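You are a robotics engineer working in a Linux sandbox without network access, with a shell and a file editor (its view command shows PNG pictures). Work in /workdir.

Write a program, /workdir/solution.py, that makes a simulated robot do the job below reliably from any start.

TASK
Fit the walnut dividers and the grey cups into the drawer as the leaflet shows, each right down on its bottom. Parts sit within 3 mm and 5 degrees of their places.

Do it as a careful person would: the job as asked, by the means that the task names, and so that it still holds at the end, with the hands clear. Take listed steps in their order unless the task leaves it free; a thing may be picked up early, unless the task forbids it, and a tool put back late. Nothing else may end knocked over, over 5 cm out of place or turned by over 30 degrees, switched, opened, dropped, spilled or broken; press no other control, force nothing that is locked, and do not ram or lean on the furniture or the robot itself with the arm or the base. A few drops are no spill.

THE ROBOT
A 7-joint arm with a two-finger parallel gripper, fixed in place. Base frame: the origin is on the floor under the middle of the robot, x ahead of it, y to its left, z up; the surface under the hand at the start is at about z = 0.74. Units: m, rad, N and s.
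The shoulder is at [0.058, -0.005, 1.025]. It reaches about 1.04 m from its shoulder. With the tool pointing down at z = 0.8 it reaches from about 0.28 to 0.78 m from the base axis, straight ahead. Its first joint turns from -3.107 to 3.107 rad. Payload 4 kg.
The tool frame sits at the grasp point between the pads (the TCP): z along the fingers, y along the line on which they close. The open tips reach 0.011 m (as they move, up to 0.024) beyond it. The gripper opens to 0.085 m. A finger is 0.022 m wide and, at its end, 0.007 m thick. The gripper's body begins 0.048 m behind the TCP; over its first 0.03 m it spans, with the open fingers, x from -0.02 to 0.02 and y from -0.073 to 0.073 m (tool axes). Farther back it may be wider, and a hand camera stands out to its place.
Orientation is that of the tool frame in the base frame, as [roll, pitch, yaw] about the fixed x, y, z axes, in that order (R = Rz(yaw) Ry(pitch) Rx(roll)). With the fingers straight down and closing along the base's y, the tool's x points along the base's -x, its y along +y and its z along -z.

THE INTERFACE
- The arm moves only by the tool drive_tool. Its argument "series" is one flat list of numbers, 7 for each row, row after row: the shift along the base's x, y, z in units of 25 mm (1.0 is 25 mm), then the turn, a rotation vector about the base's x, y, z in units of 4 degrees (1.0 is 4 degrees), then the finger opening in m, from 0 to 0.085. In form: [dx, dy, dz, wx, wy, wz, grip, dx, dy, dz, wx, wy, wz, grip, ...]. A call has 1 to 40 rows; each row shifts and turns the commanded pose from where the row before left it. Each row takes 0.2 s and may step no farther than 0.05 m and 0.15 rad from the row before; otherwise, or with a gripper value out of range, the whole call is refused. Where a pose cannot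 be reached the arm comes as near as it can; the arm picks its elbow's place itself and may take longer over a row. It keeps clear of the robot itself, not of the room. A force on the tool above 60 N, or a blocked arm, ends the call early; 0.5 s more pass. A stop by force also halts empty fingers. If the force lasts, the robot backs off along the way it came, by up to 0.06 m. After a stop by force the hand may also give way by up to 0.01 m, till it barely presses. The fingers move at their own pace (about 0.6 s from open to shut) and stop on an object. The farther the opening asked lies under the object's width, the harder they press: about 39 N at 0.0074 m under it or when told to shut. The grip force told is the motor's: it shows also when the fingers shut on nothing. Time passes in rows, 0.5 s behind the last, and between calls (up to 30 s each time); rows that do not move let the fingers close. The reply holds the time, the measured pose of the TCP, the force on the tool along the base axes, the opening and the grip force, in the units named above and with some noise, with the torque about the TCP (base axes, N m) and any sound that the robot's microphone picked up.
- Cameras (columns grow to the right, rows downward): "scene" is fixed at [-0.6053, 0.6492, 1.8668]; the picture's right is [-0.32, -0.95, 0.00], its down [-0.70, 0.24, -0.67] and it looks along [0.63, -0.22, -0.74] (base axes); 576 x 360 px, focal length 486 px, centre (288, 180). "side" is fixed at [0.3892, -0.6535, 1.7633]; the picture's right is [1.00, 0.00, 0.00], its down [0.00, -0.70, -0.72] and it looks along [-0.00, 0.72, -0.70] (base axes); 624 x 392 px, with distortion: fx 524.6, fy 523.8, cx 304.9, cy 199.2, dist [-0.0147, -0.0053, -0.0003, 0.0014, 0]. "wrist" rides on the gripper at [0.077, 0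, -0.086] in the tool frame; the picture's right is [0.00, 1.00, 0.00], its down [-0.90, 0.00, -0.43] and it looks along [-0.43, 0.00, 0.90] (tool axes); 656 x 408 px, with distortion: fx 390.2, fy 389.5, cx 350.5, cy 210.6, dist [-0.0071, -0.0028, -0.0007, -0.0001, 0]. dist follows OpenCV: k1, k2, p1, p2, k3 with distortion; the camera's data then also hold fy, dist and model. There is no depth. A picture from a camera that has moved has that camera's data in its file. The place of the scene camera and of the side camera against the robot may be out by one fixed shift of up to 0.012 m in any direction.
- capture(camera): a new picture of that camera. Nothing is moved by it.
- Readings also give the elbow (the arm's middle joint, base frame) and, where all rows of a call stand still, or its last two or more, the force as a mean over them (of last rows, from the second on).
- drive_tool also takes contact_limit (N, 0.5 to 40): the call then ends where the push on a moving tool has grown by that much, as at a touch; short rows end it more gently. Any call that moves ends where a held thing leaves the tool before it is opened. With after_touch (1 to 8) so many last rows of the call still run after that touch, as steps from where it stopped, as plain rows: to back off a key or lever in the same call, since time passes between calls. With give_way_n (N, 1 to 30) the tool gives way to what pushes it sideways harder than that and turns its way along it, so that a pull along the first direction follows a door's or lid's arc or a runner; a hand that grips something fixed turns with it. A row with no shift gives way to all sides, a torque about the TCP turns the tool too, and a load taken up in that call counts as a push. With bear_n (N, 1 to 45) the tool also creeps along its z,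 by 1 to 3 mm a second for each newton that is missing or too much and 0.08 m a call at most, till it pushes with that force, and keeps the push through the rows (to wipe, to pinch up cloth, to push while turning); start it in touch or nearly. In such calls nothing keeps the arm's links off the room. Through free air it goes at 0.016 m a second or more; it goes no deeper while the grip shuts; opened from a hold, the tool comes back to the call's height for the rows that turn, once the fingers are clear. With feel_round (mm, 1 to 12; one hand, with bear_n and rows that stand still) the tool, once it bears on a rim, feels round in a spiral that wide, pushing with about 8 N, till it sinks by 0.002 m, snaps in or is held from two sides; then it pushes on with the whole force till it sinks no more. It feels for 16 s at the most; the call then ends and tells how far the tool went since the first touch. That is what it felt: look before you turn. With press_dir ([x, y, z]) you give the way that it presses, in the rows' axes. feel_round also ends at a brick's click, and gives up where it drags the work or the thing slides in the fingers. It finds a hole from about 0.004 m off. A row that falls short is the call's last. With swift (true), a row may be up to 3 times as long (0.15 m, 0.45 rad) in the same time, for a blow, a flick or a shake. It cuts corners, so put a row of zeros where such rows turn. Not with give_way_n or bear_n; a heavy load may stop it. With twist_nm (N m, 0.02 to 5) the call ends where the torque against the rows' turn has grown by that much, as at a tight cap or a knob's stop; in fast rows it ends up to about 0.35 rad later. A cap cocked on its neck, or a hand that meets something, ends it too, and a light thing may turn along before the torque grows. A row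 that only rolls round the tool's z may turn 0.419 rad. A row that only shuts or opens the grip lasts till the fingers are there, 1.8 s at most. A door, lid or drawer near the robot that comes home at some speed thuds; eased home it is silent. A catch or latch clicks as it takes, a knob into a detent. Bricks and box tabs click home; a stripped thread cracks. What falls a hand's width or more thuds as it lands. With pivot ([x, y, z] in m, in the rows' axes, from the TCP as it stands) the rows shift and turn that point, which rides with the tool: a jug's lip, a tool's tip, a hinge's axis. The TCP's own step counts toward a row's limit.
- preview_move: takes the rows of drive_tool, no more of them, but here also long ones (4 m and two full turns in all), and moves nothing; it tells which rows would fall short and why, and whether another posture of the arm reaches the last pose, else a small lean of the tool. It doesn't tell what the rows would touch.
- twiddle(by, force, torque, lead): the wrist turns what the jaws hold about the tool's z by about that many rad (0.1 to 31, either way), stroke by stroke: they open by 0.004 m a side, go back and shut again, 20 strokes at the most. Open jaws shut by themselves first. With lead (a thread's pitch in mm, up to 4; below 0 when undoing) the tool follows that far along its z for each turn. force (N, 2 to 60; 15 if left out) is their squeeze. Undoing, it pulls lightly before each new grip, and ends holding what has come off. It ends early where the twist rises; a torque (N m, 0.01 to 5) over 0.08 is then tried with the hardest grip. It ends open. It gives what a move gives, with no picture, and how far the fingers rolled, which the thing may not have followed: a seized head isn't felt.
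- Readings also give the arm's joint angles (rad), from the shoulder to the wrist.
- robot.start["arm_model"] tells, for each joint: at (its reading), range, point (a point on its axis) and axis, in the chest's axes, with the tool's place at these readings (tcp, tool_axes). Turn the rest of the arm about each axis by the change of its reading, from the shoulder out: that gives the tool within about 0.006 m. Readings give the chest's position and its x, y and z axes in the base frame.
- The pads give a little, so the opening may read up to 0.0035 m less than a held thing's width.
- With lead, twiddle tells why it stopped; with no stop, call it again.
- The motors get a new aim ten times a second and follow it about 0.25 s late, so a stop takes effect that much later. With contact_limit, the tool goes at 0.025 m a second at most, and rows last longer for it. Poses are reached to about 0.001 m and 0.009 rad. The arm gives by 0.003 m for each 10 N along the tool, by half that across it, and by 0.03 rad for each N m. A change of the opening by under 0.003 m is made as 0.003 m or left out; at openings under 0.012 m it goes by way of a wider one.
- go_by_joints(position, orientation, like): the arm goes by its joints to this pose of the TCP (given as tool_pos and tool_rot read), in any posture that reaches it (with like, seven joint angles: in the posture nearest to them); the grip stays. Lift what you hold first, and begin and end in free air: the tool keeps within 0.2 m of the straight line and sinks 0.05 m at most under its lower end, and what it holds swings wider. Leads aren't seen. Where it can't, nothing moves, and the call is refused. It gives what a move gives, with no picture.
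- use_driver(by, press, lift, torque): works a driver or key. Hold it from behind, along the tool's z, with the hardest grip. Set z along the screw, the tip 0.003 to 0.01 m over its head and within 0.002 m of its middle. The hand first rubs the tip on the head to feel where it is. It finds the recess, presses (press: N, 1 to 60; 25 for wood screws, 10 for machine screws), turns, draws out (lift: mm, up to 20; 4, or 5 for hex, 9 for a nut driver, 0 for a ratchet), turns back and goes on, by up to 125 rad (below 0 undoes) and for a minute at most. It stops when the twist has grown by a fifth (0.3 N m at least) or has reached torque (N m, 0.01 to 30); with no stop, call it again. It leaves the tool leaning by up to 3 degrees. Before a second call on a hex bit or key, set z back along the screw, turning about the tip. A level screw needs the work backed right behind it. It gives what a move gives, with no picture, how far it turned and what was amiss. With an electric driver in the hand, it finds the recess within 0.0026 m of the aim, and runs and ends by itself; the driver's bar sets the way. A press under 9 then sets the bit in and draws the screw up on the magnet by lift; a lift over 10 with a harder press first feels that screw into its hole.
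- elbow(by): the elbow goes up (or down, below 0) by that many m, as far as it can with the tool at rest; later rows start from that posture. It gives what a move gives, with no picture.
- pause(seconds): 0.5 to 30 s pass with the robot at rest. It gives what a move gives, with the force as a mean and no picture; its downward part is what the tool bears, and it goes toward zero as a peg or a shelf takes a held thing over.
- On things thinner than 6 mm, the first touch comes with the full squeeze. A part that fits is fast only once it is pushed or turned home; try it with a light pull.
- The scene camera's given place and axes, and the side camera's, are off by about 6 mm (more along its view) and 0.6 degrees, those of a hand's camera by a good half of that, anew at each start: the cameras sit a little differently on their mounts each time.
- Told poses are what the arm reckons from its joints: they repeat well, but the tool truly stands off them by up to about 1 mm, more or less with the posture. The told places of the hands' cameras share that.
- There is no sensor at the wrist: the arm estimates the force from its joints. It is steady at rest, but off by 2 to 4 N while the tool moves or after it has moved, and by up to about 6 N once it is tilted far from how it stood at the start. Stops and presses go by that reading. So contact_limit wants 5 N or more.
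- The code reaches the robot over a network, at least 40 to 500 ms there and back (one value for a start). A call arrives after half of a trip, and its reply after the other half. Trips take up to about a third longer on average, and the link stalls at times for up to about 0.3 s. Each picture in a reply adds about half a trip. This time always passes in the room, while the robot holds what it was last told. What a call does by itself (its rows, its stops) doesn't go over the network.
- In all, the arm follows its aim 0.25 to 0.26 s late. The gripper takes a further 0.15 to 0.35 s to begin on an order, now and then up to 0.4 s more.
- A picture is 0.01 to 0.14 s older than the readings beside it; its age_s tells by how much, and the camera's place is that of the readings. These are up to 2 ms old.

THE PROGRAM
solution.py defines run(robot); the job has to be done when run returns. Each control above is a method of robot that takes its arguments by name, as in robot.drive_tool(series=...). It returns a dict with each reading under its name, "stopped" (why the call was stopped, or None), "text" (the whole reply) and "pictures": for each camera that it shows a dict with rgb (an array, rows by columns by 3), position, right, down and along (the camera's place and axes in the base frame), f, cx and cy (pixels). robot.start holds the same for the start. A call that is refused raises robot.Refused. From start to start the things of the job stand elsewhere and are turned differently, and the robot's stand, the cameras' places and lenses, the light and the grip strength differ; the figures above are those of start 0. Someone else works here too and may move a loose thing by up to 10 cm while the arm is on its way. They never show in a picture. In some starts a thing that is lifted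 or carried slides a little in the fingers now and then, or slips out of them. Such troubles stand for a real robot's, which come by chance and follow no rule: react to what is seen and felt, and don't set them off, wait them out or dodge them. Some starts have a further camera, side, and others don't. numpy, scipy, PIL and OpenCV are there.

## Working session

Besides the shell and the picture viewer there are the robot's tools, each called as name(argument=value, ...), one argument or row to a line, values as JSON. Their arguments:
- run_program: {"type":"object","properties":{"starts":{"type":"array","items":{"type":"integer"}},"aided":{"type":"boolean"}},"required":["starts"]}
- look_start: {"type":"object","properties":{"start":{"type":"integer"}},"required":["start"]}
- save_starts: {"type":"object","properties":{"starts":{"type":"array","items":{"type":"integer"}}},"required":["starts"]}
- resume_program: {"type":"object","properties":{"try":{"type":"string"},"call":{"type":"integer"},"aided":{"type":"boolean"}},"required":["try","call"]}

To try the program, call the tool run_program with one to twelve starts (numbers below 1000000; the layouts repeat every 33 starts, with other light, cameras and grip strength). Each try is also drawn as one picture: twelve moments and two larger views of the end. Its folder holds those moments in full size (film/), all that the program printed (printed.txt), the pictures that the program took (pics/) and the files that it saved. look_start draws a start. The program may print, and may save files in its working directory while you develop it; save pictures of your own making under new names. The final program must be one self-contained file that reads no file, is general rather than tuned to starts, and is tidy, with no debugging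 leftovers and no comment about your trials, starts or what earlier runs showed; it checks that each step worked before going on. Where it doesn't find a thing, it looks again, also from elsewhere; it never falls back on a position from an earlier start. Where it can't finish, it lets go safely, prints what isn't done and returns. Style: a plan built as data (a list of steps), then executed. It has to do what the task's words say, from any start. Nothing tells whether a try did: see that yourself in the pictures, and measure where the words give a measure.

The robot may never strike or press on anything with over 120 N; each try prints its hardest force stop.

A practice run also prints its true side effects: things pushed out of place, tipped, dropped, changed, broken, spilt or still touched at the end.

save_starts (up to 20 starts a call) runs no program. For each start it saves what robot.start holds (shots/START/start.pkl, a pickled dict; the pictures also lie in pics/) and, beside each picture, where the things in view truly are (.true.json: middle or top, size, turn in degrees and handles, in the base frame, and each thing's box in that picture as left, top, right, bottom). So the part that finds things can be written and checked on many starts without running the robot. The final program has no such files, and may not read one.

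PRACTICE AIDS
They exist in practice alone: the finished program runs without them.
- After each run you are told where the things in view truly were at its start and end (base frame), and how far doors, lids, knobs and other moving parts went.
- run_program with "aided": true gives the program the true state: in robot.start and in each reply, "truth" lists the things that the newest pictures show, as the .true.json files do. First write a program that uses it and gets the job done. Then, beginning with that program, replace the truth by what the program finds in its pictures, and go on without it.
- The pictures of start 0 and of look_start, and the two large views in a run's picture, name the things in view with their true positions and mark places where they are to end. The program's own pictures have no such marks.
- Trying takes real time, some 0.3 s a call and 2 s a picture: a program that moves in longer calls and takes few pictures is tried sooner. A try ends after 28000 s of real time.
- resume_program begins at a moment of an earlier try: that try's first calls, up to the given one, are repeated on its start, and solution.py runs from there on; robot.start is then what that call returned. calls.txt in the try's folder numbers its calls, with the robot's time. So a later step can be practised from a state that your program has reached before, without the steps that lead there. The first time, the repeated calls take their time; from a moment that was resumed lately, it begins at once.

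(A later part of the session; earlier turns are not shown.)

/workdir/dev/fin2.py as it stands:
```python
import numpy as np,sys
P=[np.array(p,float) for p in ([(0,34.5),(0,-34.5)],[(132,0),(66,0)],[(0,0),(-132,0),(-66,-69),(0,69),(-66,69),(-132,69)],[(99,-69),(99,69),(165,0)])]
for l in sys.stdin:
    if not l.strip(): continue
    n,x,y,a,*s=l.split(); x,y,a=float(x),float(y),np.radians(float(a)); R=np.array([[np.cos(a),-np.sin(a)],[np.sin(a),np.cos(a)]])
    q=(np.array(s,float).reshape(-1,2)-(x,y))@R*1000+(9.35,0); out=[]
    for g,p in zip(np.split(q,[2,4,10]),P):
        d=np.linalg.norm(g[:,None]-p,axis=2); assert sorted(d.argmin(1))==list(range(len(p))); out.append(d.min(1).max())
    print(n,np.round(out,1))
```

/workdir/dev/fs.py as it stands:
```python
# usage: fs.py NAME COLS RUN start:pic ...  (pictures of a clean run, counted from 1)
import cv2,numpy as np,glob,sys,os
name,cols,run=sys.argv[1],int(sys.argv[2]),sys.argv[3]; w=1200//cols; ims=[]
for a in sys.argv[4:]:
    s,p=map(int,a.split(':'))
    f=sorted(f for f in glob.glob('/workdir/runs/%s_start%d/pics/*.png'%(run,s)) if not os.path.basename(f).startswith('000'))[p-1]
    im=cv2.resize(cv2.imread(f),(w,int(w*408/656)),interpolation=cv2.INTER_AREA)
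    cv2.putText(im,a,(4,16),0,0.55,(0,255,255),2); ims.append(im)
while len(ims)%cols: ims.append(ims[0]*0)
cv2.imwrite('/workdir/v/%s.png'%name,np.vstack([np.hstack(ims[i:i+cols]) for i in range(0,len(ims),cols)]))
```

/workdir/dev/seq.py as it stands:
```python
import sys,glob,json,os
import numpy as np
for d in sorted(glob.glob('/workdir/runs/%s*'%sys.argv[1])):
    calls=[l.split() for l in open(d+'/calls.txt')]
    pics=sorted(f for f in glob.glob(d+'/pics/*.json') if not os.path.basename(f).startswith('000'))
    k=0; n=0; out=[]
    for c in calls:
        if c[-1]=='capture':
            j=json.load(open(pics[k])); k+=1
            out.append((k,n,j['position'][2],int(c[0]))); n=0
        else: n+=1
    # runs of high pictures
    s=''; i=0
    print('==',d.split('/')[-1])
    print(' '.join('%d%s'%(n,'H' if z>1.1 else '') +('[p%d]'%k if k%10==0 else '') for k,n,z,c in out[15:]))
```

run_program(
  starts=[612,613,614,615,616,617,618,619,620,621,622,623],
)

```text
start 612: the program ran to its end; ended at 597 s after 320 calls; force stops 0; side effects: none; picture: runs/050_start612/film.png
truly, at the start (base frame, m): long divider middle [0.577, 0.019, 0.77], turned -92.0 degrees; long divider middle [0.617, 0.018, 0.77], turned -92.0 degrees; notched crossbar middle [0.501, 0.445, 0.77], turned -78.0 degrees; notched crossbar middle [0.51, 0.404, 0.77], turned -78.0 degrees; short divider middle [0.328, -0.159, 0.77], turned -56.0 degrees; short divider middle [0.354, -0.196, 0.77], turned -56.0 degrees; short divider middle [0.379, -0.233, 0.77], turned -56.0 degrees; short divider middle [0.505, -0.144, 0.77], turned -104.0 degrees; short divider middle [0.494, -0.187, 0.77], turned -104.0 degrees; short divider middle [0.483, -0.231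, 0.77], turned -104.0 degrees; square cup middle [0.293, 0.627, 0.769], turned 110.0 degrees; square cup middle [0.552, 0.525, 0.769], turned -70.0 degrees; square cup middle [0.387, 0.63, 0.769], turned 25.0 degrees; wide slotted block middle [0.494, -0.187, 0.751], turned -104.0 degrees; wide slotted block middle [0.354, -0.196, 0.751], turned -56.0 degrees; grooved drawer middle [0.415, 0.145, 0.786], turned -90.0 degrees
truly, at the end (base frame, m): long divider middle [0.45, 0.155, 0.771], turned -90.0 degrees; long divider middle [0.38, 0.155, 0.771], turned -90.0 degrees; notched crossbar middle [0.415, 0.089, 0.771], turned -90.0 degrees; notched crossbar middle [0.415, 0.023, 0.771], turned -90.0 degrees; short divider middle [0.416, 0.287, 0.771], turned -90.0 degrees; short divider middle [0.484, 0.221, 0.771], turned -90.0 degrees; short divider middle [0.485, 0.287, 0.771], turned -90.0 degrees; short divider middle [0.415, 0.155, 0.771], turned -90.0 degrees; short divider middle [0.346, 0.221, 0.771], turned -90.0 degrees; short divider middle [0.484, 0.155, 0.771], turned -90.0 degrees; square cup middle [0.346, 0.057, 0.778], turned 1.0 degrees; square cup middle [0.415, -0.011, 0.778], turned -180.0 degrees; square cup middle [0.485, 0.055, 0.778], turned 0.0 degrees; grooved drawer middle [0.415, 0.145, 0.786], turned -90.0 degrees; long slotted block middle [0.597, 0.019, 0.751], turned -2.0 degrees; wide slotted block middle [0.494, -0.187, 0.751], turned -105.0 degrees

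start 613: the program ran to its end; ended at 590 s after 312 calls; force stops 0; side effects: none; picture: runs/050_start613/film.png
truly, at the start (base frame, m): long divider middle [0.761, 0.018, 0.77], turned -81.0 degrees; long divider middle [0.801, 0.024, 0.77], turned -81.0 degrees; notched crossbar middle [0.586, 0.406, 0.77], turned -96.0 degrees; notched crossbar middle [0.581, 0.364, 0.77], turned -96.0 degrees; short divider middle [0.54, -0.176, 0.77], turned -88.0 degrees; short divider middle [0.542, -0.221, 0.77], turned -88.0 degrees; short divider middle [0.544, -0.266, 0.77], turned -88.0 degrees; short divider middle [0.657, -0.208, 0.77], turned -100.0 degrees; short divider middle [0.649, -0.252, 0.77], turned -100.0 degrees; short divider middle [0.641, -0.297, 0.77], turned -100.0 degrees; square cup middle [0.48, 0.57, 0.769], turned 148.0 degrees; square cup middle [0.591, 0.514, 0.769], turned 51.0 degrees; square cup middle [0.769, 0.491, 0.769], turned 46.0 degrees; grooved drawer middle [0.565, 0.095, 0.786], turned -90.0 degrees; narrow slotted block middle [0.583, 0.385, 0.751], turned -96.0 degrees; long slotted block middle [0.781, 0.021, 0.751], turned 9.0 degrees
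truly, at the end (base frame, m): long divider middle [0.599, 0.105, 0.771], turned -90.0 degrees; long divider middle [0.53, 0.105, 0.771], turned -90.0 degrees; notched crossbar middle [0.565, 0.039, 0.771], turned -90.0 degrees; notched crossbar middle [0.565, -0.027, 0.771], turned -90.0 degrees; short divider middle [0.565, 0.105, 0.771], turned -90.0 degrees; short divider middle [0.566, 0.237, 0.771], turned -90.0 degrees; short divider middle [0.496, 0.171, 0.771], turned -90.0 degrees; short divider middle [0.634, 0.105, 0.771], turned -90.0 degrees; short divider middle [0.634, 0.171, 0.771], turned -90.0 degrees; short divider middle [0.634, 0.237, 0.771], turned -90.0 degrees; square cup middle [0.496, 0.006, 0.778], turned 91.0 degrees; square cup middle [0.634, 0.005, 0.778], turned 0.0 degrees; square cup middle [0.565, -0.06, 0.778], turned -90.0 degrees; grooved drawer middle [0.565, 0.095, 0.786], turned -90.0 degrees; wide slotted block middle [0.542, -0.221, 0.751], turned -88.0 degrees; wide slotted block middle [0.65, -0.252, 0.751], turned -99.0 degrees

start 614: the program ran to its end; ended at 580 s after 305 calls; force stops 0; side effects: none; picture: runs/050_start614/film.png
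truly, at the start (base frame, m): long divider middle [0.588, 0.012, 0.77], turned -93.0 degrees; long divider middle [0.628, 0.01, 0.77], turned -93.0 degrees; notched crossbar middle [0.482, 0.445, 0.77], turned -88.0 degrees; notched crossbar middle [0.483, 0.403, 0.77], turned -88.0 degrees; short divider middle [0.305, -0.187, 0.77], turned -104.0 degrees; short divider middle [0.294, -0.231, 0.77], turned -104.0 degrees; short divider middle [0.283, -0.274, 0.77], turned -104.0 degrees; short divider middle [0.417, -0.246, 0.77], turned -107.0 degrees; short divider middle [0.404, -0.289, 0.77], turned -107.0 degrees; short divider middle [0.39, -0.332, 0.77], turned -107.0 degrees; square cup middle [0.323, 0.518, 0.769], turned -20.0 degrees; square cup middle [0.482, 0.545, 0.769], turned 134.0 degrees; square cup middle [0.609, 0.502, 0.769], turned 7.0 degrees; narrow slotted block middle [0.483, 0.424, 0.751], turned -88.0 degrees; grooved drawer middle [0.415, 0.095, 0.786], turned -90.0 degrees
truly, at the end (base frame, m): long divider middle [0.45, 0.105, 0.771], turned -90.0 degrees; long divider middle [0.381, 0.105, 0.771], turned -90.0 degrees; notched crossbar middle [0.415, 0.039, 0.771], turned -90.0 degrees; notched crossbar middle [0.415, -0.027, 0.771], turned -90.0 degrees; short divider middle [0.415, 0.105, 0.771], turned -90.0 degrees; short divider middle [0.415, 0.237, 0.771], turned -90.0 degrees; short divider middle [0.346, 0.171, 0.771], turned -90.0 degrees; short divider middle [0.484, 0.105, 0.771], turned -90.0 degrees; short divider middle [0.484, 0.171, 0.771], turned -90.0 degrees; short divider middle [0.485, 0.237, 0.771], turned -90.0 degrees; square cup middle [0.346, 0.006, 0.778], turned -90.0 degrees; square cup middle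 [0.485, 0.006, 0.778], turned 90.0 degrees; square cup middle [0.415, -0.059, 0.778], turned -91.0 degrees; grooved drawer middle [0.415, 0.095, 0.786], turned -90.0 degrees; long slotted block middle [0.609, 0.011, 0.751], turned -3.0 degrees; wide slotted block middle [0.294, -0.231, 0.751], turned -104.0 degrees

start 615: the program ran to its end; ended at 634 s after 336 calls; force stops 0; side effects: none; picture: runs/050_start615/film.png
truly, at the start (base frame, m): long divider middle [0.614, 0.191, 0.77], turned -97.0 degrees; long divider middle [0.654, 0.186, 0.77], turned -97.0 degrees; notched crossbar middle [0.486, 0.516, 0.77], turned -104.0 degrees; notched crossbar middle [0.476, 0.476, 0.77], turned -104.0 degrees; short divider middle [0.398, -0.07, 0.77], turned -97.0 degrees; short divider middle [0.392, -0.114, 0.77], turned -97.0 degrees; short divider middle [0.386, -0.159, 0.77], turned -97.0 degrees; short divider middle [0.491, -0.131, 0.77], turned -91.0 degrees; short divider middle [0.491, -0.176, 0.77], turned -91.0 degrees; short divider middle [0.49, -0.221, 0.77], turned -91.0 degrees; square cup middle [0.324, 0.661, 0.769], turned 96.0 degrees; square cup middle [0.323, 0.526, 0.769], turned -26.0 degrees; square cup middle [0.616, 0.654, 0.769], turned -87.0 degrees; grooved drawer middle [0.415, 0.195, 0.786], turned -90.0 degrees; long slotted block middle [0.634, 0.189, 0.751], turned -7.0 degrees; narrow slotted block middle [0.481, 0.496, 0.751], turned -104.0 degrees
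truly, at the end (base frame, m): long divider middle [0.45, 0.205, 0.771], turned -90.0 degrees; long divider middle [0.381, 0.205, 0.771], turned -90.0 degrees; notched crossbar middle [0.415, 0.139, 0.771], turned -90.0 degrees; notched crossbar middle [0.415, 0.073, 0.771], turned -90.0 degrees; short divider middle [0.485, 0.337, 0.771], turned -90.0 degrees; short divider middle [0.415, 0.205, 0.771], turned -90.0 degrees; short divider middle [0.415, 0.337, 0.771], turned -90.0 degrees; short divider middle [0.346, 0.271, 0.771], turned -90.0 degrees; short divider middle [0.485, 0.205, 0.771], turned -90.0 degrees; short divider middle [0.484, 0.271, 0.771], turned -90.0 degrees; square cup middle [0.485, 0.106, 0.778], turned 1.0 degrees; square cup middle [0.347, 0.106, 0.778], turned -91.0 degrees; square cup middle [0.416, 0.039, 0.778], turned 89.0 degrees; grooved drawer middle [0.415, 0.195, 0.786], turned -90.0 degrees; wide slotted block middle [0.392, -0.114, 0.751], turned -98.0 degrees; wide slotted block middle [0.491, -0.175, 0.751], turned -91.0 degrees
Setback with a cup of panel 6: the arm was stopped on its way: stopped in row 7: the held thing left the tool; the commanded pose is now the measured one.

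start 616: the program ran to its end; ended at 615 s after 310 calls; force stops 0; side effects: none; picture: runs/050_start616/film.png
truly, at the start (base frame, m): long divider middle [0.376, 0.513, 0.77], turned -41.0 degrees; long divider middle [0.402, 0.543, 0.77], turned -41.0 degrees; notched crossbar middle [0.051, 0.625, 0.77], turned -42.0 degrees; notched crossbar middle [0.083, 0.597, 0.77], turned -42.0 degrees; short divider middle [0.435, 0.121, 0.77], turned -32.0 degrees; short divider middle [0.474, 0.097, 0.77], turned -32.0 degrees; short divider middle [0.512, 0.073, 0.77], turned -32.0 degrees; short divider middle [0.546, 0.312, 0.77], turned -23.0 degrees; short divider middle [0.588, 0.294, 0.77], turned -23.0 degrees; short divider middle [0.629, 0.276, 0.77], turned -23.0 degrees; square cup middle [-0.075, 0.648, 0.769], turned 174.0 degrees; square cup middle [-0.041, 0.798, 0.769], turned 67.0 degrees; square cup middle [0.155, 0.782, 0.769], turned 144.0 degrees; grooved drawer middle [0.261, 0.396, 0.786], turned -45.0 degrees; long slotted block middle [0.389, 0.528, 0.751], turned 49.0 degrees; narrow slotted block middle [0.067, 0.611, 0.751], turned -42.0 degrees
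truly, at the end (base frame, m): long divider middle [0.279, 0.427, 0.771], turned -45.0 degrees; long divider middle [0.23, 0.379, 0.771], turned -45.0 degrees; notched crossbar middle [0.301, 0.356, 0.771], turned -45.0 degrees; notched crossbar middle [0.348, 0.309, 0.771], turned -45.0 degrees; short divider middle [0.254, 0.403, 0.771], turned -45.0 degrees; short divider middle [0.161, 0.496, 0.771], turned -45.0 degrees; short divider middle [0.159, 0.4, 0.771], turned -45.0 degrees; short divider middle [0.21, 0.545, 0.771], turned -45.0 degrees; short divider middle [0.304, 0.452, 0.771], turned -45.0 degrees; short divider middle [0.257, 0.499, 0.771], turned -45.0 degrees; square cup middle [0.276, 0.286, 0.778], turned 135.0 degrees; square cup middle [0.37, 0.287, 0.778], turned -45.0 degrees; square cup middle [0.374, 0.381, 0.778], turned 135.0 degrees; grooved drawer middle [0.261, 0.396, 0.786], turned -45.0 degrees; wide slotted block middle [0.473, 0.097, 0.751], turned -31.0 degrees; wide slotted block middle [0.588, 0.294, 0.751], turned -23.0 degrees

start 617: the program ran to its end; ended at 587 s after 308 calls; force stops 0; side effects: none; picture: runs/050_start617/film.png
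truly, at the start (base frame, m): long divider middle [0.385, 0.575, 0.77], turned -47.0 degrees; long divider middle [0.415, 0.603, 0.77], turned -47.0 degrees; notched crossbar middle [0.106, 0.638, 0.77], turned -27.0 degrees; notched crossbar middle [0.143, 0.619, 0.77], turned -27.0 degrees; short divider middle [0.506, 0.202, 0.77], turned -54.0 degrees; short divider middle [0.533, 0.166, 0.77], turned -54.0 degrees; short divider middle [0.559, 0.129, 0.77], turned -54.0 degrees; short divider middle [0.602, 0.294, 0.77], turned -30.0 degrees; short divider middle [0.641, 0.272, 0.77], turned -30.0 degrees; short divider middle [0.68, 0.249, 0.77], turned -30.0 degrees; square cup middle [-0.06, 0.6, 0.769], turned -63.0 degrees; square cup middle [-0.1, 0.717, 0.769], turned 107.0 degrees; square cup middle [0.223, 0.803, 0.769], turned 54.0 degrees; wide slotted block middle [0.533, 0.166, 0.751], turned -54.0 degrees; wide slotted block middle [0.641, 0.272, 0.751], turned -30.0 degrees; grooved drawer middle [0.332, 0.396, 0.786], turned -45.0 degrees
truly, at the end (base frame, m): long divider middle [0.349, 0.428, 0.771], turned -45.0 degrees; long divider middle [0.301, 0.379, 0.771], turned -45.0 degrees; notched crossbar middle [0.372, 0.357, 0.771], turned -45.0 degrees; notched crossbar middle [0.418, 0.31, 0.771], turned -45.0 degrees; short divider middle [0.28, 0.545, 0.771], turned -45.0 degrees; short divider middle [0.325, 0.403, 0.771], turned -45.0 degrees; short divider middle [0.232, 0.497, 0.771], turned -45.0 degrees; short divider middle [0.328, 0.499, 0.771], turned -45.0 degrees; short divider middle [0.229, 0.401, 0.771], turned -45.0 degrees; short divider middle [0.374, 0.452, 0.771], turned -45.0 degrees; square cup middle [0.347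, 0.284, 0.778], turned -135.0 degrees; square cup middle [0.443, 0.382, 0.778], turned 44.0 degrees; square cup middle [0.441, 0.287, 0.778], turned -45.0 degrees; grooved drawer middle [0.332, 0.396, 0.786], turned -45.0 degrees; wide slotted block middle [0.533, 0.165, 0.751], turned -54.0 degrees; wide slotted block middle [0.64, 0.272, 0.751], turned -30.0 degrees

start 618: the program ran to its end; ended at 588 s after 312 calls; force stops 0; side effects: none; picture: runs/050_start618/film.png
truly, at the start (base frame, m): long divider middle [0.46, 0.471, 0.77], turned -32.0 degrees; long divider middle [0.481, 0.505, 0.77], turned -32.0 degrees; notched crossbar middle [0.08, 0.57, 0.77], turned -51.0 degrees; notched crossbar middle [0.107, 0.538, 0.77], turned -51.0 degrees; short divider middle [0.496, 0.144, 0.77], turned -71.0 degrees; short divider middle [0.511, 0.102, 0.77], turned -71.0 degrees; short divider middle [0.526, 0.059, 0.77], turned -71.0 degrees; short divider middle [0.581, 0.235, 0.77], turned -46.0 degrees; short divider middle [0.612, 0.202, 0.77], turned -46.0 degrees; short divider middle [0.643, 0.169, 0.77], turned -46.0 degrees; square cup middle [-0.059, 0.607, 0.769], turned 84.0 degrees; square cup middle [0.113, 0.71, 0.769], turned -78.0 degrees; square cup middle [0.032, 0.8, 0.769], turned -155.0 degrees; grooved drawer middle [0.297, 0.361, 0.786], turned -45.0 degrees; narrow slotted block middle [0.093, 0.554, 0.751], turned -51.0 degrees; long slotted block middle [0.471, 0.488, 0.751], turned 58.0 degrees
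truly, at the end (base frame, m): long divider middle [0.315, 0.392, 0.771], turned -45.0 degrees; long divider middle [0.265, 0.343, 0.771], turned -45.0 degrees; notched crossbar middle [0.336, 0.321, 0.771], turned -45.0 degrees; notched crossbar middle [0.383, 0.274, 0.771], turned -45.0 degrees; short divider middle [0.29, 0.367, 0.771], turned -45.0 degrees; short divider middle [0.197, 0.461, 0.771], turned -45.0 degrees; short divider middle [0.194, 0.365, 0.771], turned -45.0 degrees; short divider middle [0.339, 0.417, 0.771], turned -45.0 degrees; short divider middle [0.292, 0.463, 0.771], turned -45.0 degrees; short divider middle [0.246, 0.51, 0.771], turned -45.0 degrees; square cup middle [0.311, 0.248, 0.778], turned 45.0 degrees; square cup middle [0.409, 0.346, 0.778], turned -137.0 degrees; square cup middle [0.407, 0.252, 0.778], turned 45.0 degrees; grooved drawer middle [0.297, 0.361, 0.786], turned -45.0 degrees; wide slotted block middle [0.511, 0.102, 0.751], turned -71.0 degrees; wide slotted block middle [0.612, 0.202, 0.751], turned -46.0 degrees

start 619: the program ran to its end; ended at 626 s after 307 calls; force stops 0; side effects: none; picture: runs/050_start619/film.png
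truly, at the start (base frame, m): long divider middle [0.596, 0.112, 0.77], turned -88.0 degrees; long divider middle [0.636, 0.113, 0.77], turned -88.0 degrees; notched crossbar middle [0.519, 0.491, 0.77], turned -84.0 degrees; notched crossbar middle [0.523, 0.449, 0.77], turned -84.0 degrees; short divider middle [0.379, -0.092, 0.77], turned -124.0 degrees; short divider middle [0.354, -0.129, 0.77], turned -124.0 degrees; short divider middle [0.329, -0.167, 0.77], turned -124.0 degrees; short divider middle [0.515, -0.146, 0.77], turned -108.0 degrees; short divider middle [0.502, -0.189, 0.77], turned -108.0 degrees; short divider middle [0.488, -0.232, 0.77], turned -108.0 degrees; square cup middle [0.312, 0.485, 0.769], turned 42.0 degrees; square cup middle [0.366, 0.603, 0.769], turned 163.0 degrees; square cup middle [0.552, 0.596, 0.769], turned -80.0 degrees; grooved drawer middle [0.415, 0.195, 0.786], turned -90.0 degrees; long slotted block middle [0.616, 0.112, 0.751], turned 2.0 degrees; narrow slotted block middle [0.521, 0.47, 0.751], turned -84.0 degrees
truly, at the end (base frame, m): long divider middle [0.45, 0.205, 0.771], turned -90.0 degrees; long divider middle [0.381, 0.205, 0.771], turned -90.0 degrees; notched crossbar middle [0.415, 0.139, 0.771], turned -90.0 degrees; notched crossbar middle [0.415, 0.073, 0.771], turned -90.0 degrees; short divider middle [0.346, 0.271, 0.771], turned -90.0 degrees; short divider middle [0.415, 0.337, 0.771], turned -90.0 degrees; short divider middle [0.416, 0.205, 0.771], turned -90.0 degrees; short divider middle [0.485, 0.205, 0.771], turned -90.0 degrees; short divider middle [0.484, 0.271, 0.771], turned -90.0 degrees; short divider middle [0.484, 0.337, 0.771], turned -90.0 degrees; square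 cup middle [0.347, 0.106, 0.778], turned 1.0 degrees; square cup middle [0.484, 0.105, 0.778], turned 90.0 degrees; square cup middle [0.415, 0.041, 0.778], turned 1.0 degrees; grooved drawer middle [0.415, 0.196, 0.786], turned -90.0 degrees; wide slotted block middle [0.354, -0.131, 0.751], turned -124.0 degrees; long slotted block middle [0.615, 0.112, 0.751], turned 2.0 degrees

start 620: the program ran to its end; ended at 638 s after 327 calls; force stops 0; side effects: none; picture: runs/050_start620/film.png
truly, at the start (base frame, m): long divider middle [0.581, 0.078, 0.77], turned -95.0 degrees; long divider middle [0.621, 0.075, 0.77], turned -95.0 degrees; notched crossbar middle [0.429, 0.353, 0.77], turned -89.0 degrees; notched crossbar middle [0.43, 0.311, 0.77], turned -89.0 degrees; short divider middle [0.295, -0.271, 0.77], turned -67.0 degrees; short divider middle [0.313, -0.312, 0.77], turned -67.0 degrees; short divider middle [0.33, -0.354, 0.77], turned -67.0 degrees; short divider middle [0.578, -0.228, 0.77], turned -93.0 degrees; short divider middle [0.576, -0.273, 0.77], turned -93.0 degrees; short divider middle [0.574, -0.318, 0.77], turned -93.0 degrees; square cup middle [0.479, 0.436, 0.769], turned -7.0 degrees; square cup middle [0.575, 0.571, 0.769], turned 164.0 degrees; square cup middle [0.605, 0.375, 0.769], turned -143.0 degrees; grooved drawer middle [0.415, 0.045, 0.786], turned -90.0 degrees; narrow slotted block middle [0.43, 0.332, 0.751], turned -89.0 degrees; long slotted block middle [0.601, 0.077, 0.751], turned -5.0 degrees
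truly, at the end (base frame, m): long divider middle [0.449, 0.055, 0.771], turned -90.0 degrees; long divider middle [0.38, 0.055, 0.771], turned -90.0 degrees; notched crossbar middle [0.415, -0.011, 0.771], turned -90.0 degrees; notched crossbar middle [0.415, -0.077, 0.771], turned -90.0 degrees; short divider middle [0.414, 0.055, 0.771], turned -90.0 degrees; short divider middle [0.415, 0.187, 0.771], turned -90.0 degrees; short divider middle [0.484, 0.055, 0.771], turned -90.0 degrees; short divider middle [0.345, 0.121, 0.771], turned -90.0 degrees; short divider middle [0.484, 0.121, 0.771], turned -90.0 degrees; short divider middle [0.484, 0.187, 0.771], turned -90.0 degrees; square cup middle [0.485, -0.044, 0.778], turned -91.0 degrees; square cup middle [0.416, -0.11, 0.778], turned 0.0 degrees; square cup middle [0.347, -0.044, 0.778], turned -179.0 degrees; grooved drawer middle [0.415, 0.045, 0.786], turned -90.0 degrees; wide slotted block middle [0.312, -0.312, 0.751], turned -66.0 degrees; wide slotted block middle [0.576, -0.273, 0.751], turned -93.0 degrees

start 621: the program ran to its end; ended at 800 s after 341 calls; force stops 0; side effects: none; picture: runs/050_start621/film.png
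truly, at the start (base frame, m): long divider middle [0.45, 0.433, 0.77], turned -45.0 degrees; long divider middle [0.478, 0.462, 0.77], turned -45.0 degrees; notched crossbar middle [0.151, 0.687, 0.77], turned -40.0 degrees; notched crossbar middle [0.183, 0.659, 0.77], turned -40.0 degrees; short divider middle [0.428, 0.122, 0.77], turned -64.0 degrees; short divider middle [0.447, 0.082, 0.77], turned -64.0 degrees; short divider middle [0.467, 0.041, 0.77], turned -64.0 degrees; short divider middle [0.572, 0.225, 0.77], turned -65.0 degrees; short divider middle [0.592, 0.184, 0.77], turned -65.0 degrees; short divider middle [0.611, 0.144, 0.77], turned -65.0 degrees; square cup middle [-0.024, 0.559, 0.769], turned 16.0 degrees; square cup middle [-0.088, 0.683, 0.769], turned 145.0 degrees; square cup middle [0.042, 0.699, 0.769], turned -23.0 degrees; grooved drawer middle [0.297, 0.361, 0.786], turned -45.0 degrees; long slotted block middle [0.464, 0.447, 0.751], turned 45.0 degrees; wide slotted block middle [0.447, 0.082, 0.751], turned -64.0 degrees
truly, at the end (base frame, m): long divider middle [0.314, 0.392, 0.771], turned -45.0 degrees; long divider middle [0.266, 0.344, 0.771], turned -45.0 degrees; notched crossbar middle [0.337, 0.321, 0.771], turned -45.0 degrees; notched crossbar middle [0.384, 0.275, 0.771], turned -45.0 degrees; short divider middle [0.245, 0.51, 0.771], turned -45.0 degrees; short divider middle [0.29, 0.368, 0.771], turned -45.0 degrees; short divider middle [0.197, 0.461, 0.771], turned -45.0 degrees; short divider middle [0.194, 0.366, 0.771], turned -45.0 degrees; short divider middle [0.339, 0.417, 0.771], turned -45.0 degrees; short divider middle [0.292, 0.463, 0.771], turned -45.0 degrees; square cup middle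 [0.311, 0.25, 0.778], turned -46.0 degrees; square cup middle [0.406, 0.252, 0.778], turned -45.0 degrees; square cup middle [0.408, 0.347, 0.778], turned -45.0 degrees; grooved drawer middle [0.297, 0.361, 0.786], turned -45.0 degrees; wide slotted block middle [0.449, 0.082, 0.751], turned -65.0 degrees; wide slotted block middle [0.591, 0.184, 0.751], turned -64.0 degrees
Setback with a cup of panel 6: the fingers did not close on the cup.

start 622: the program ran to its end; ended at 587 s after 307 calls; force stops 0; side effects: none; picture: runs/050_start622/film.png
truly, at the start (base frame, m): long divider middle [0.5, 0.496, 0.77], turned -56.0 degrees; long divider middle [0.533, 0.519, 0.77], turned -56.0 degrees; notched crossbar middle [0.169, 0.616, 0.77], turned -43.0 degrees; notched crossbar middle [0.2, 0.587, 0.77], turned -43.0 degrees; short divider middle [0.582, 0.115, 0.77], turned -47.0 degrees; short divider middle [0.613, 0.082, 0.77], turned -47.0 degrees; short divider middle [0.643, 0.049, 0.77], turned -47.0 degrees; short divider middle [0.717, 0.302, 0.77], turned -73.0 degrees; short divider middle [0.73, 0.259, 0.77], turned -73.0 degrees; short divider middle [0.743, 0.216, 0.77], turned -73.0 degrees; square cup middle [0.012, 0.553, 0.769], turned -93.0 degrees; square cup middle [0.071, 0.67, 0.769], turned -25.0 degrees; square cup middle [0.226, 0.81, 0.769], turned 178.0 degrees; grooved drawer middle [0.367, 0.361, 0.786], turned -45.0 degrees; wide slotted block middle [0.613, 0.082, 0.751], turned -47.0 degrees; wide slotted block middle [0.73, 0.259, 0.751], turned -73.0 degrees
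truly, at the end (base frame, m): long divider middle [0.385, 0.392, 0.771], turned -45.0 degrees; long divider middle [0.336, 0.343, 0.771], turned -45.0 degrees; notched crossbar middle [0.407, 0.321, 0.771], turned -45.0 degrees; notched crossbar middle [0.454, 0.275, 0.771], turned -45.0 degrees; short divider middle [0.36, 0.368, 0.771], turned -45.0 degrees; short divider middle [0.267, 0.461, 0.771], turned -45.0 degrees; short divider middle [0.265, 0.365, 0.771], turned -45.0 degrees; short divider middle [0.316, 0.511, 0.771], turned -45.0 degrees; short divider middle [0.363, 0.464, 0.771], turned -45.0 degrees; short divider middle [0.409, 0.417, 0.771], turned -45.0 degrees; square cup middle [0.382, 0.25, 0.778], turned -134.0 degrees; square cup middle [0.48, 0.348, 0.778], turned -45.0 degrees; square cup middle [0.478, 0.25, 0.778], turned 45.0 degrees; grooved drawer middle [0.367, 0.361, 0.786], turned -45.0 degrees; wide slotted block middle [0.613, 0.082, 0.751], turned -47.0 degrees; wide slotted block middle [0.73, 0.259, 0.751], turned -73.0 degrees

start 623: the program ran to its end; ended at 655 s after 307 calls; force stops 0; side effects: none; picture: runs/050_start623/film.png
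truly, at the start (base frame, m): long divider middle [0.681, 0.109, 0.77], turned -86.0 degrees; long divider middle [0.721, 0.112, 0.77], turned -86.0 degrees; notched crossbar middle [0.459, 0.496, 0.77], turned -95.0 degrees; notched crossbar middle [0.455, 0.454, 0.77], turned -95.0 degrees; short divider middle [0.476, -0.106, 0.77], turned -118.0 degrees; short divider middle [0.455, -0.146, 0.77], turned -118.0 degrees; short divider middle [0.433, -0.185, 0.77], turned -118.0 degrees; short divider middle [0.606, -0.124, 0.77], turned -92.0 degrees; short divider middle [0.605, -0.169, 0.77], turned -92.0 degrees; short divider middle [0.603, -0.214, 0.77], turned -92.0 degrees; square cup middle [0.436, 0.626, 0.769], turned 125.0 degrees; square cup middle [0.537, 0.635, 0.769], turned -76.0 degrees; square cup middle [0.626, 0.667, 0.769], turned -7.0 degrees; narrow slotted block middle [0.457, 0.475, 0.751], turned -95.0 degrees; grooved drawer middle [0.515, 0.195, 0.786], turned -90.0 degrees
truly, at the end (base frame, m): long divider middle [0.55, 0.205, 0.771], turned -90.0 degrees; long divider middle [0.48, 0.205, 0.771], turned -90.0 degrees; notched crossbar middle [0.515, 0.139, 0.771], turned -90.0 degrees; notched crossbar middle [0.515, 0.073, 0.771], turned -90.0 degrees; short divider middle [0.446, 0.271, 0.771], turned -90.0 degrees; short divider middle [0.515, 0.337, 0.771], turned -90.0 degrees; short divider middle [0.515, 0.205, 0.771], turned -90.0 degrees; short divider middle [0.585, 0.205, 0.771], turned -90.0 degrees; short divider middle [0.584, 0.271, 0.771], turned -90.0 degrees; short divider middle [0.585, 0.337, 0.771], turned -90.0 degrees; square cup middle [0.446, 0.106, 0.778], turned 90.0 degrees; square cup middle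 [0.585, 0.105, 0.778], turned -89.0 degrees; square cup middle [0.515, 0.04, 0.778], turned -180.0 degrees; grooved drawer middle [0.515, 0.195, 0.786], turned -90.0 degrees; wide slotted block middle [0.455, -0.145, 0.751], turned -118.0 degrees; long slotted block middle [0.7, 0.11, 0.751], turned 4.0 degrees
```

```bash
cd /workdir/dev; python3 fin2.py <<'E'
612 .415 .145 -90 .45 .155 .38 .155 .415 .089 .415 .023 .416 .287 .484 .221 .485 .287 .415 .155 .346 .221 .484 .155 .346 .057 .415 -.011 .485 .055
613 .565 .095 -90 .599 .105 .53 .105 .565 .039 .565 -.027 .565 .105 .566 .237 .496 .171 .634 .105 .634 .171 .634 .237 .496 .006 .634 .005 .565 -.06
614 .415 .095 -90 .45 .105 .381 .105 .415 .039 .415 -.027 .415 .105 .415 .237 .346 .171 .484 .105 .484 .171 .485 .237 .346 .006 .485 .006 .415 -.059
615 .415 .195 -90 .45 .205 .381 .205 .415 .139 .415 .073 .485 .337 .415 .205 .415 .337 .346 .271 .485 .205 .484 .271 .485 .106 .347 .106 .416 .039
616 .261 .396 -45 .279 .427 .23 .379 .301 .356 .348 .309 .254 .403 .161 .496 .159 .4 .21 .545 .304 .452 .257 .499 .276 .286 .37 .287 .374 .381
617 .332 .396 -45 .349 .428 .301 .379 .372 .357 .418 .31 .28 .545 .325 .403 .232 .497 .328 .499 .229 .401 .374 .452 .347 .284 .443 .382 .441 .287
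618 .297 .361 -45 .315 .392 .265 .343 .336 .321 .383 .274 .29 .367 .197 .461 .194 .365 .339 .417 .292 .463 .246 .51 .311 .248 .409 .346 .407 .252
619 .415 .196 -90 .45 .205 .381 .205 .415 .139 .415 .073 .346 .271 .415 .337 .416 .205 .485 .205 .484 .271 .484 .337 .347 .106 .484 .105 .415 .041
620 .415 .045 -90 .449 .055 .38 .055 .415 -.011 .415 -.077 .414 .055 .415 .187 .484 .055 .345 .121 .484 .121 .484 .187 .485 -.044 .416 -.11 .347 -.044
621 .297 .361 -45 .314 .392 .266 .344 .337 .321 .384 .275 .245 .51 .29 .368 .197 .461 .194 .366 .339 .417 .292 .463 .311 .25 .406 .252 .408 .347
622 .367 .361 -45 .385 .392 .336 .343 .407 .321 .454 .275 .36 .368 .267 .461 .265 .365 .316 .511 .363 .464 .409 .417 .382 .25 .48 .348 .478 .25
623 .515 .195 -90 .55 .205 .48 .205 .515 .139 .515 .073 .446 .271 .515 .337 .515 .205 .585 .205 .584 .271 .585 .337 .446 .106 .585 .105 .515 .04
E
python3 seq.py 050 | grep -A1 "615\|621"; cmp /workdir/solution.py clean_050.py && echo same
```

```text
612 [0.8 0.7 1.2 1.7]
613 [0.8 0.7 1.2 0.7]
614 [0.8 0.7 1.2 1.7]
615 [0.8 0.7 1.2 1.2]
616 [0.8 0.4 1.1 2.2]
617 [1.3 1.1 1.1 1.5]
618 [1.  1.1 1.1 1.1]
619 [0.6 0.4 1.1 1.4]
620 [0.8 0.7 1.2 1.2]
621 [0.8 0.8 1.1 1.5]
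622 [0.2 0.8 1.3 1.8]
623 [0.8 0.7 1.2 1.1]
== 050_start615
1H 3 5 3 7H[p20] 1 5 4 7 1 5 3 1 7 1[p30] 5 3 1 7 5 3 7 5 3 7[p40] 5 3 1 7 5 3 1 7 5 3[p50] 1 7 5 3 1 7 8H 1H 1H 1H[p60] 1H 1H 1H 1H 1H 3H 1 5 3 1[p70] 7 5 3 1 7 5 3 1
--
== 050_start621
3H 3 5 3 7H[p20] 1 5 5 7 1 5 4 1 9 1[p30] 5 3 1 7 5 3 7 5 3 7[p40] 5 3 1 7 5 3 1 7 5 3[p50] 1 7 5 3 1 9 5 3 1 7[p60] 7H 1H 1H 1H 1H 3H 1H 1H 1H 1H[p70] 3 5 3 1 7 5 3 1
same
```

View /workdir/runs/050_start615/film.png

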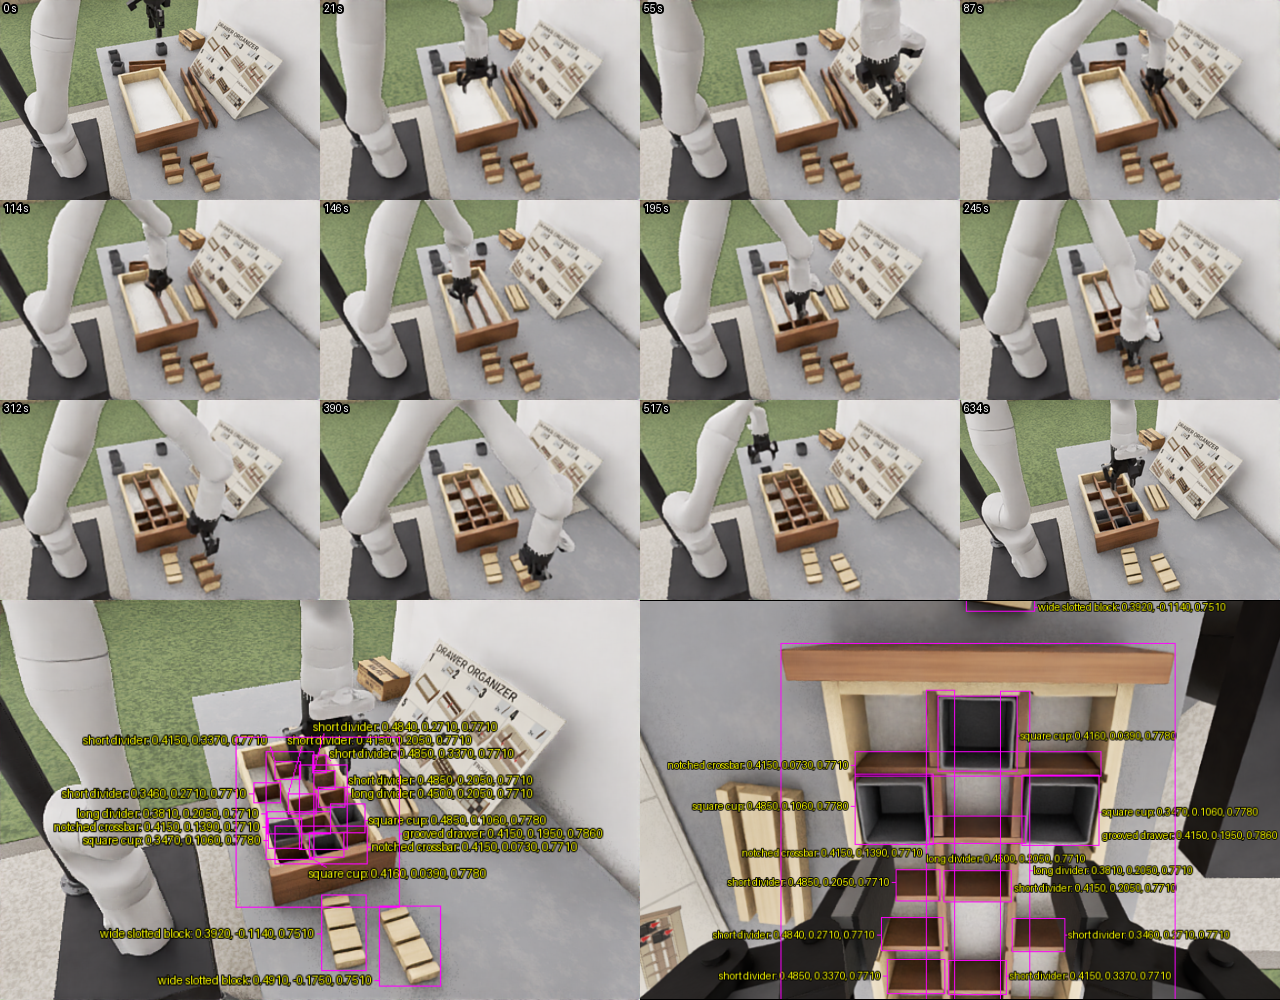

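```bash
cd /workdir/dev; python3 fs.py e50 4 050 615:56 615:58 615:59 615:60 621:60 621:62 621:63 621:64
```

```text
(no output)
```

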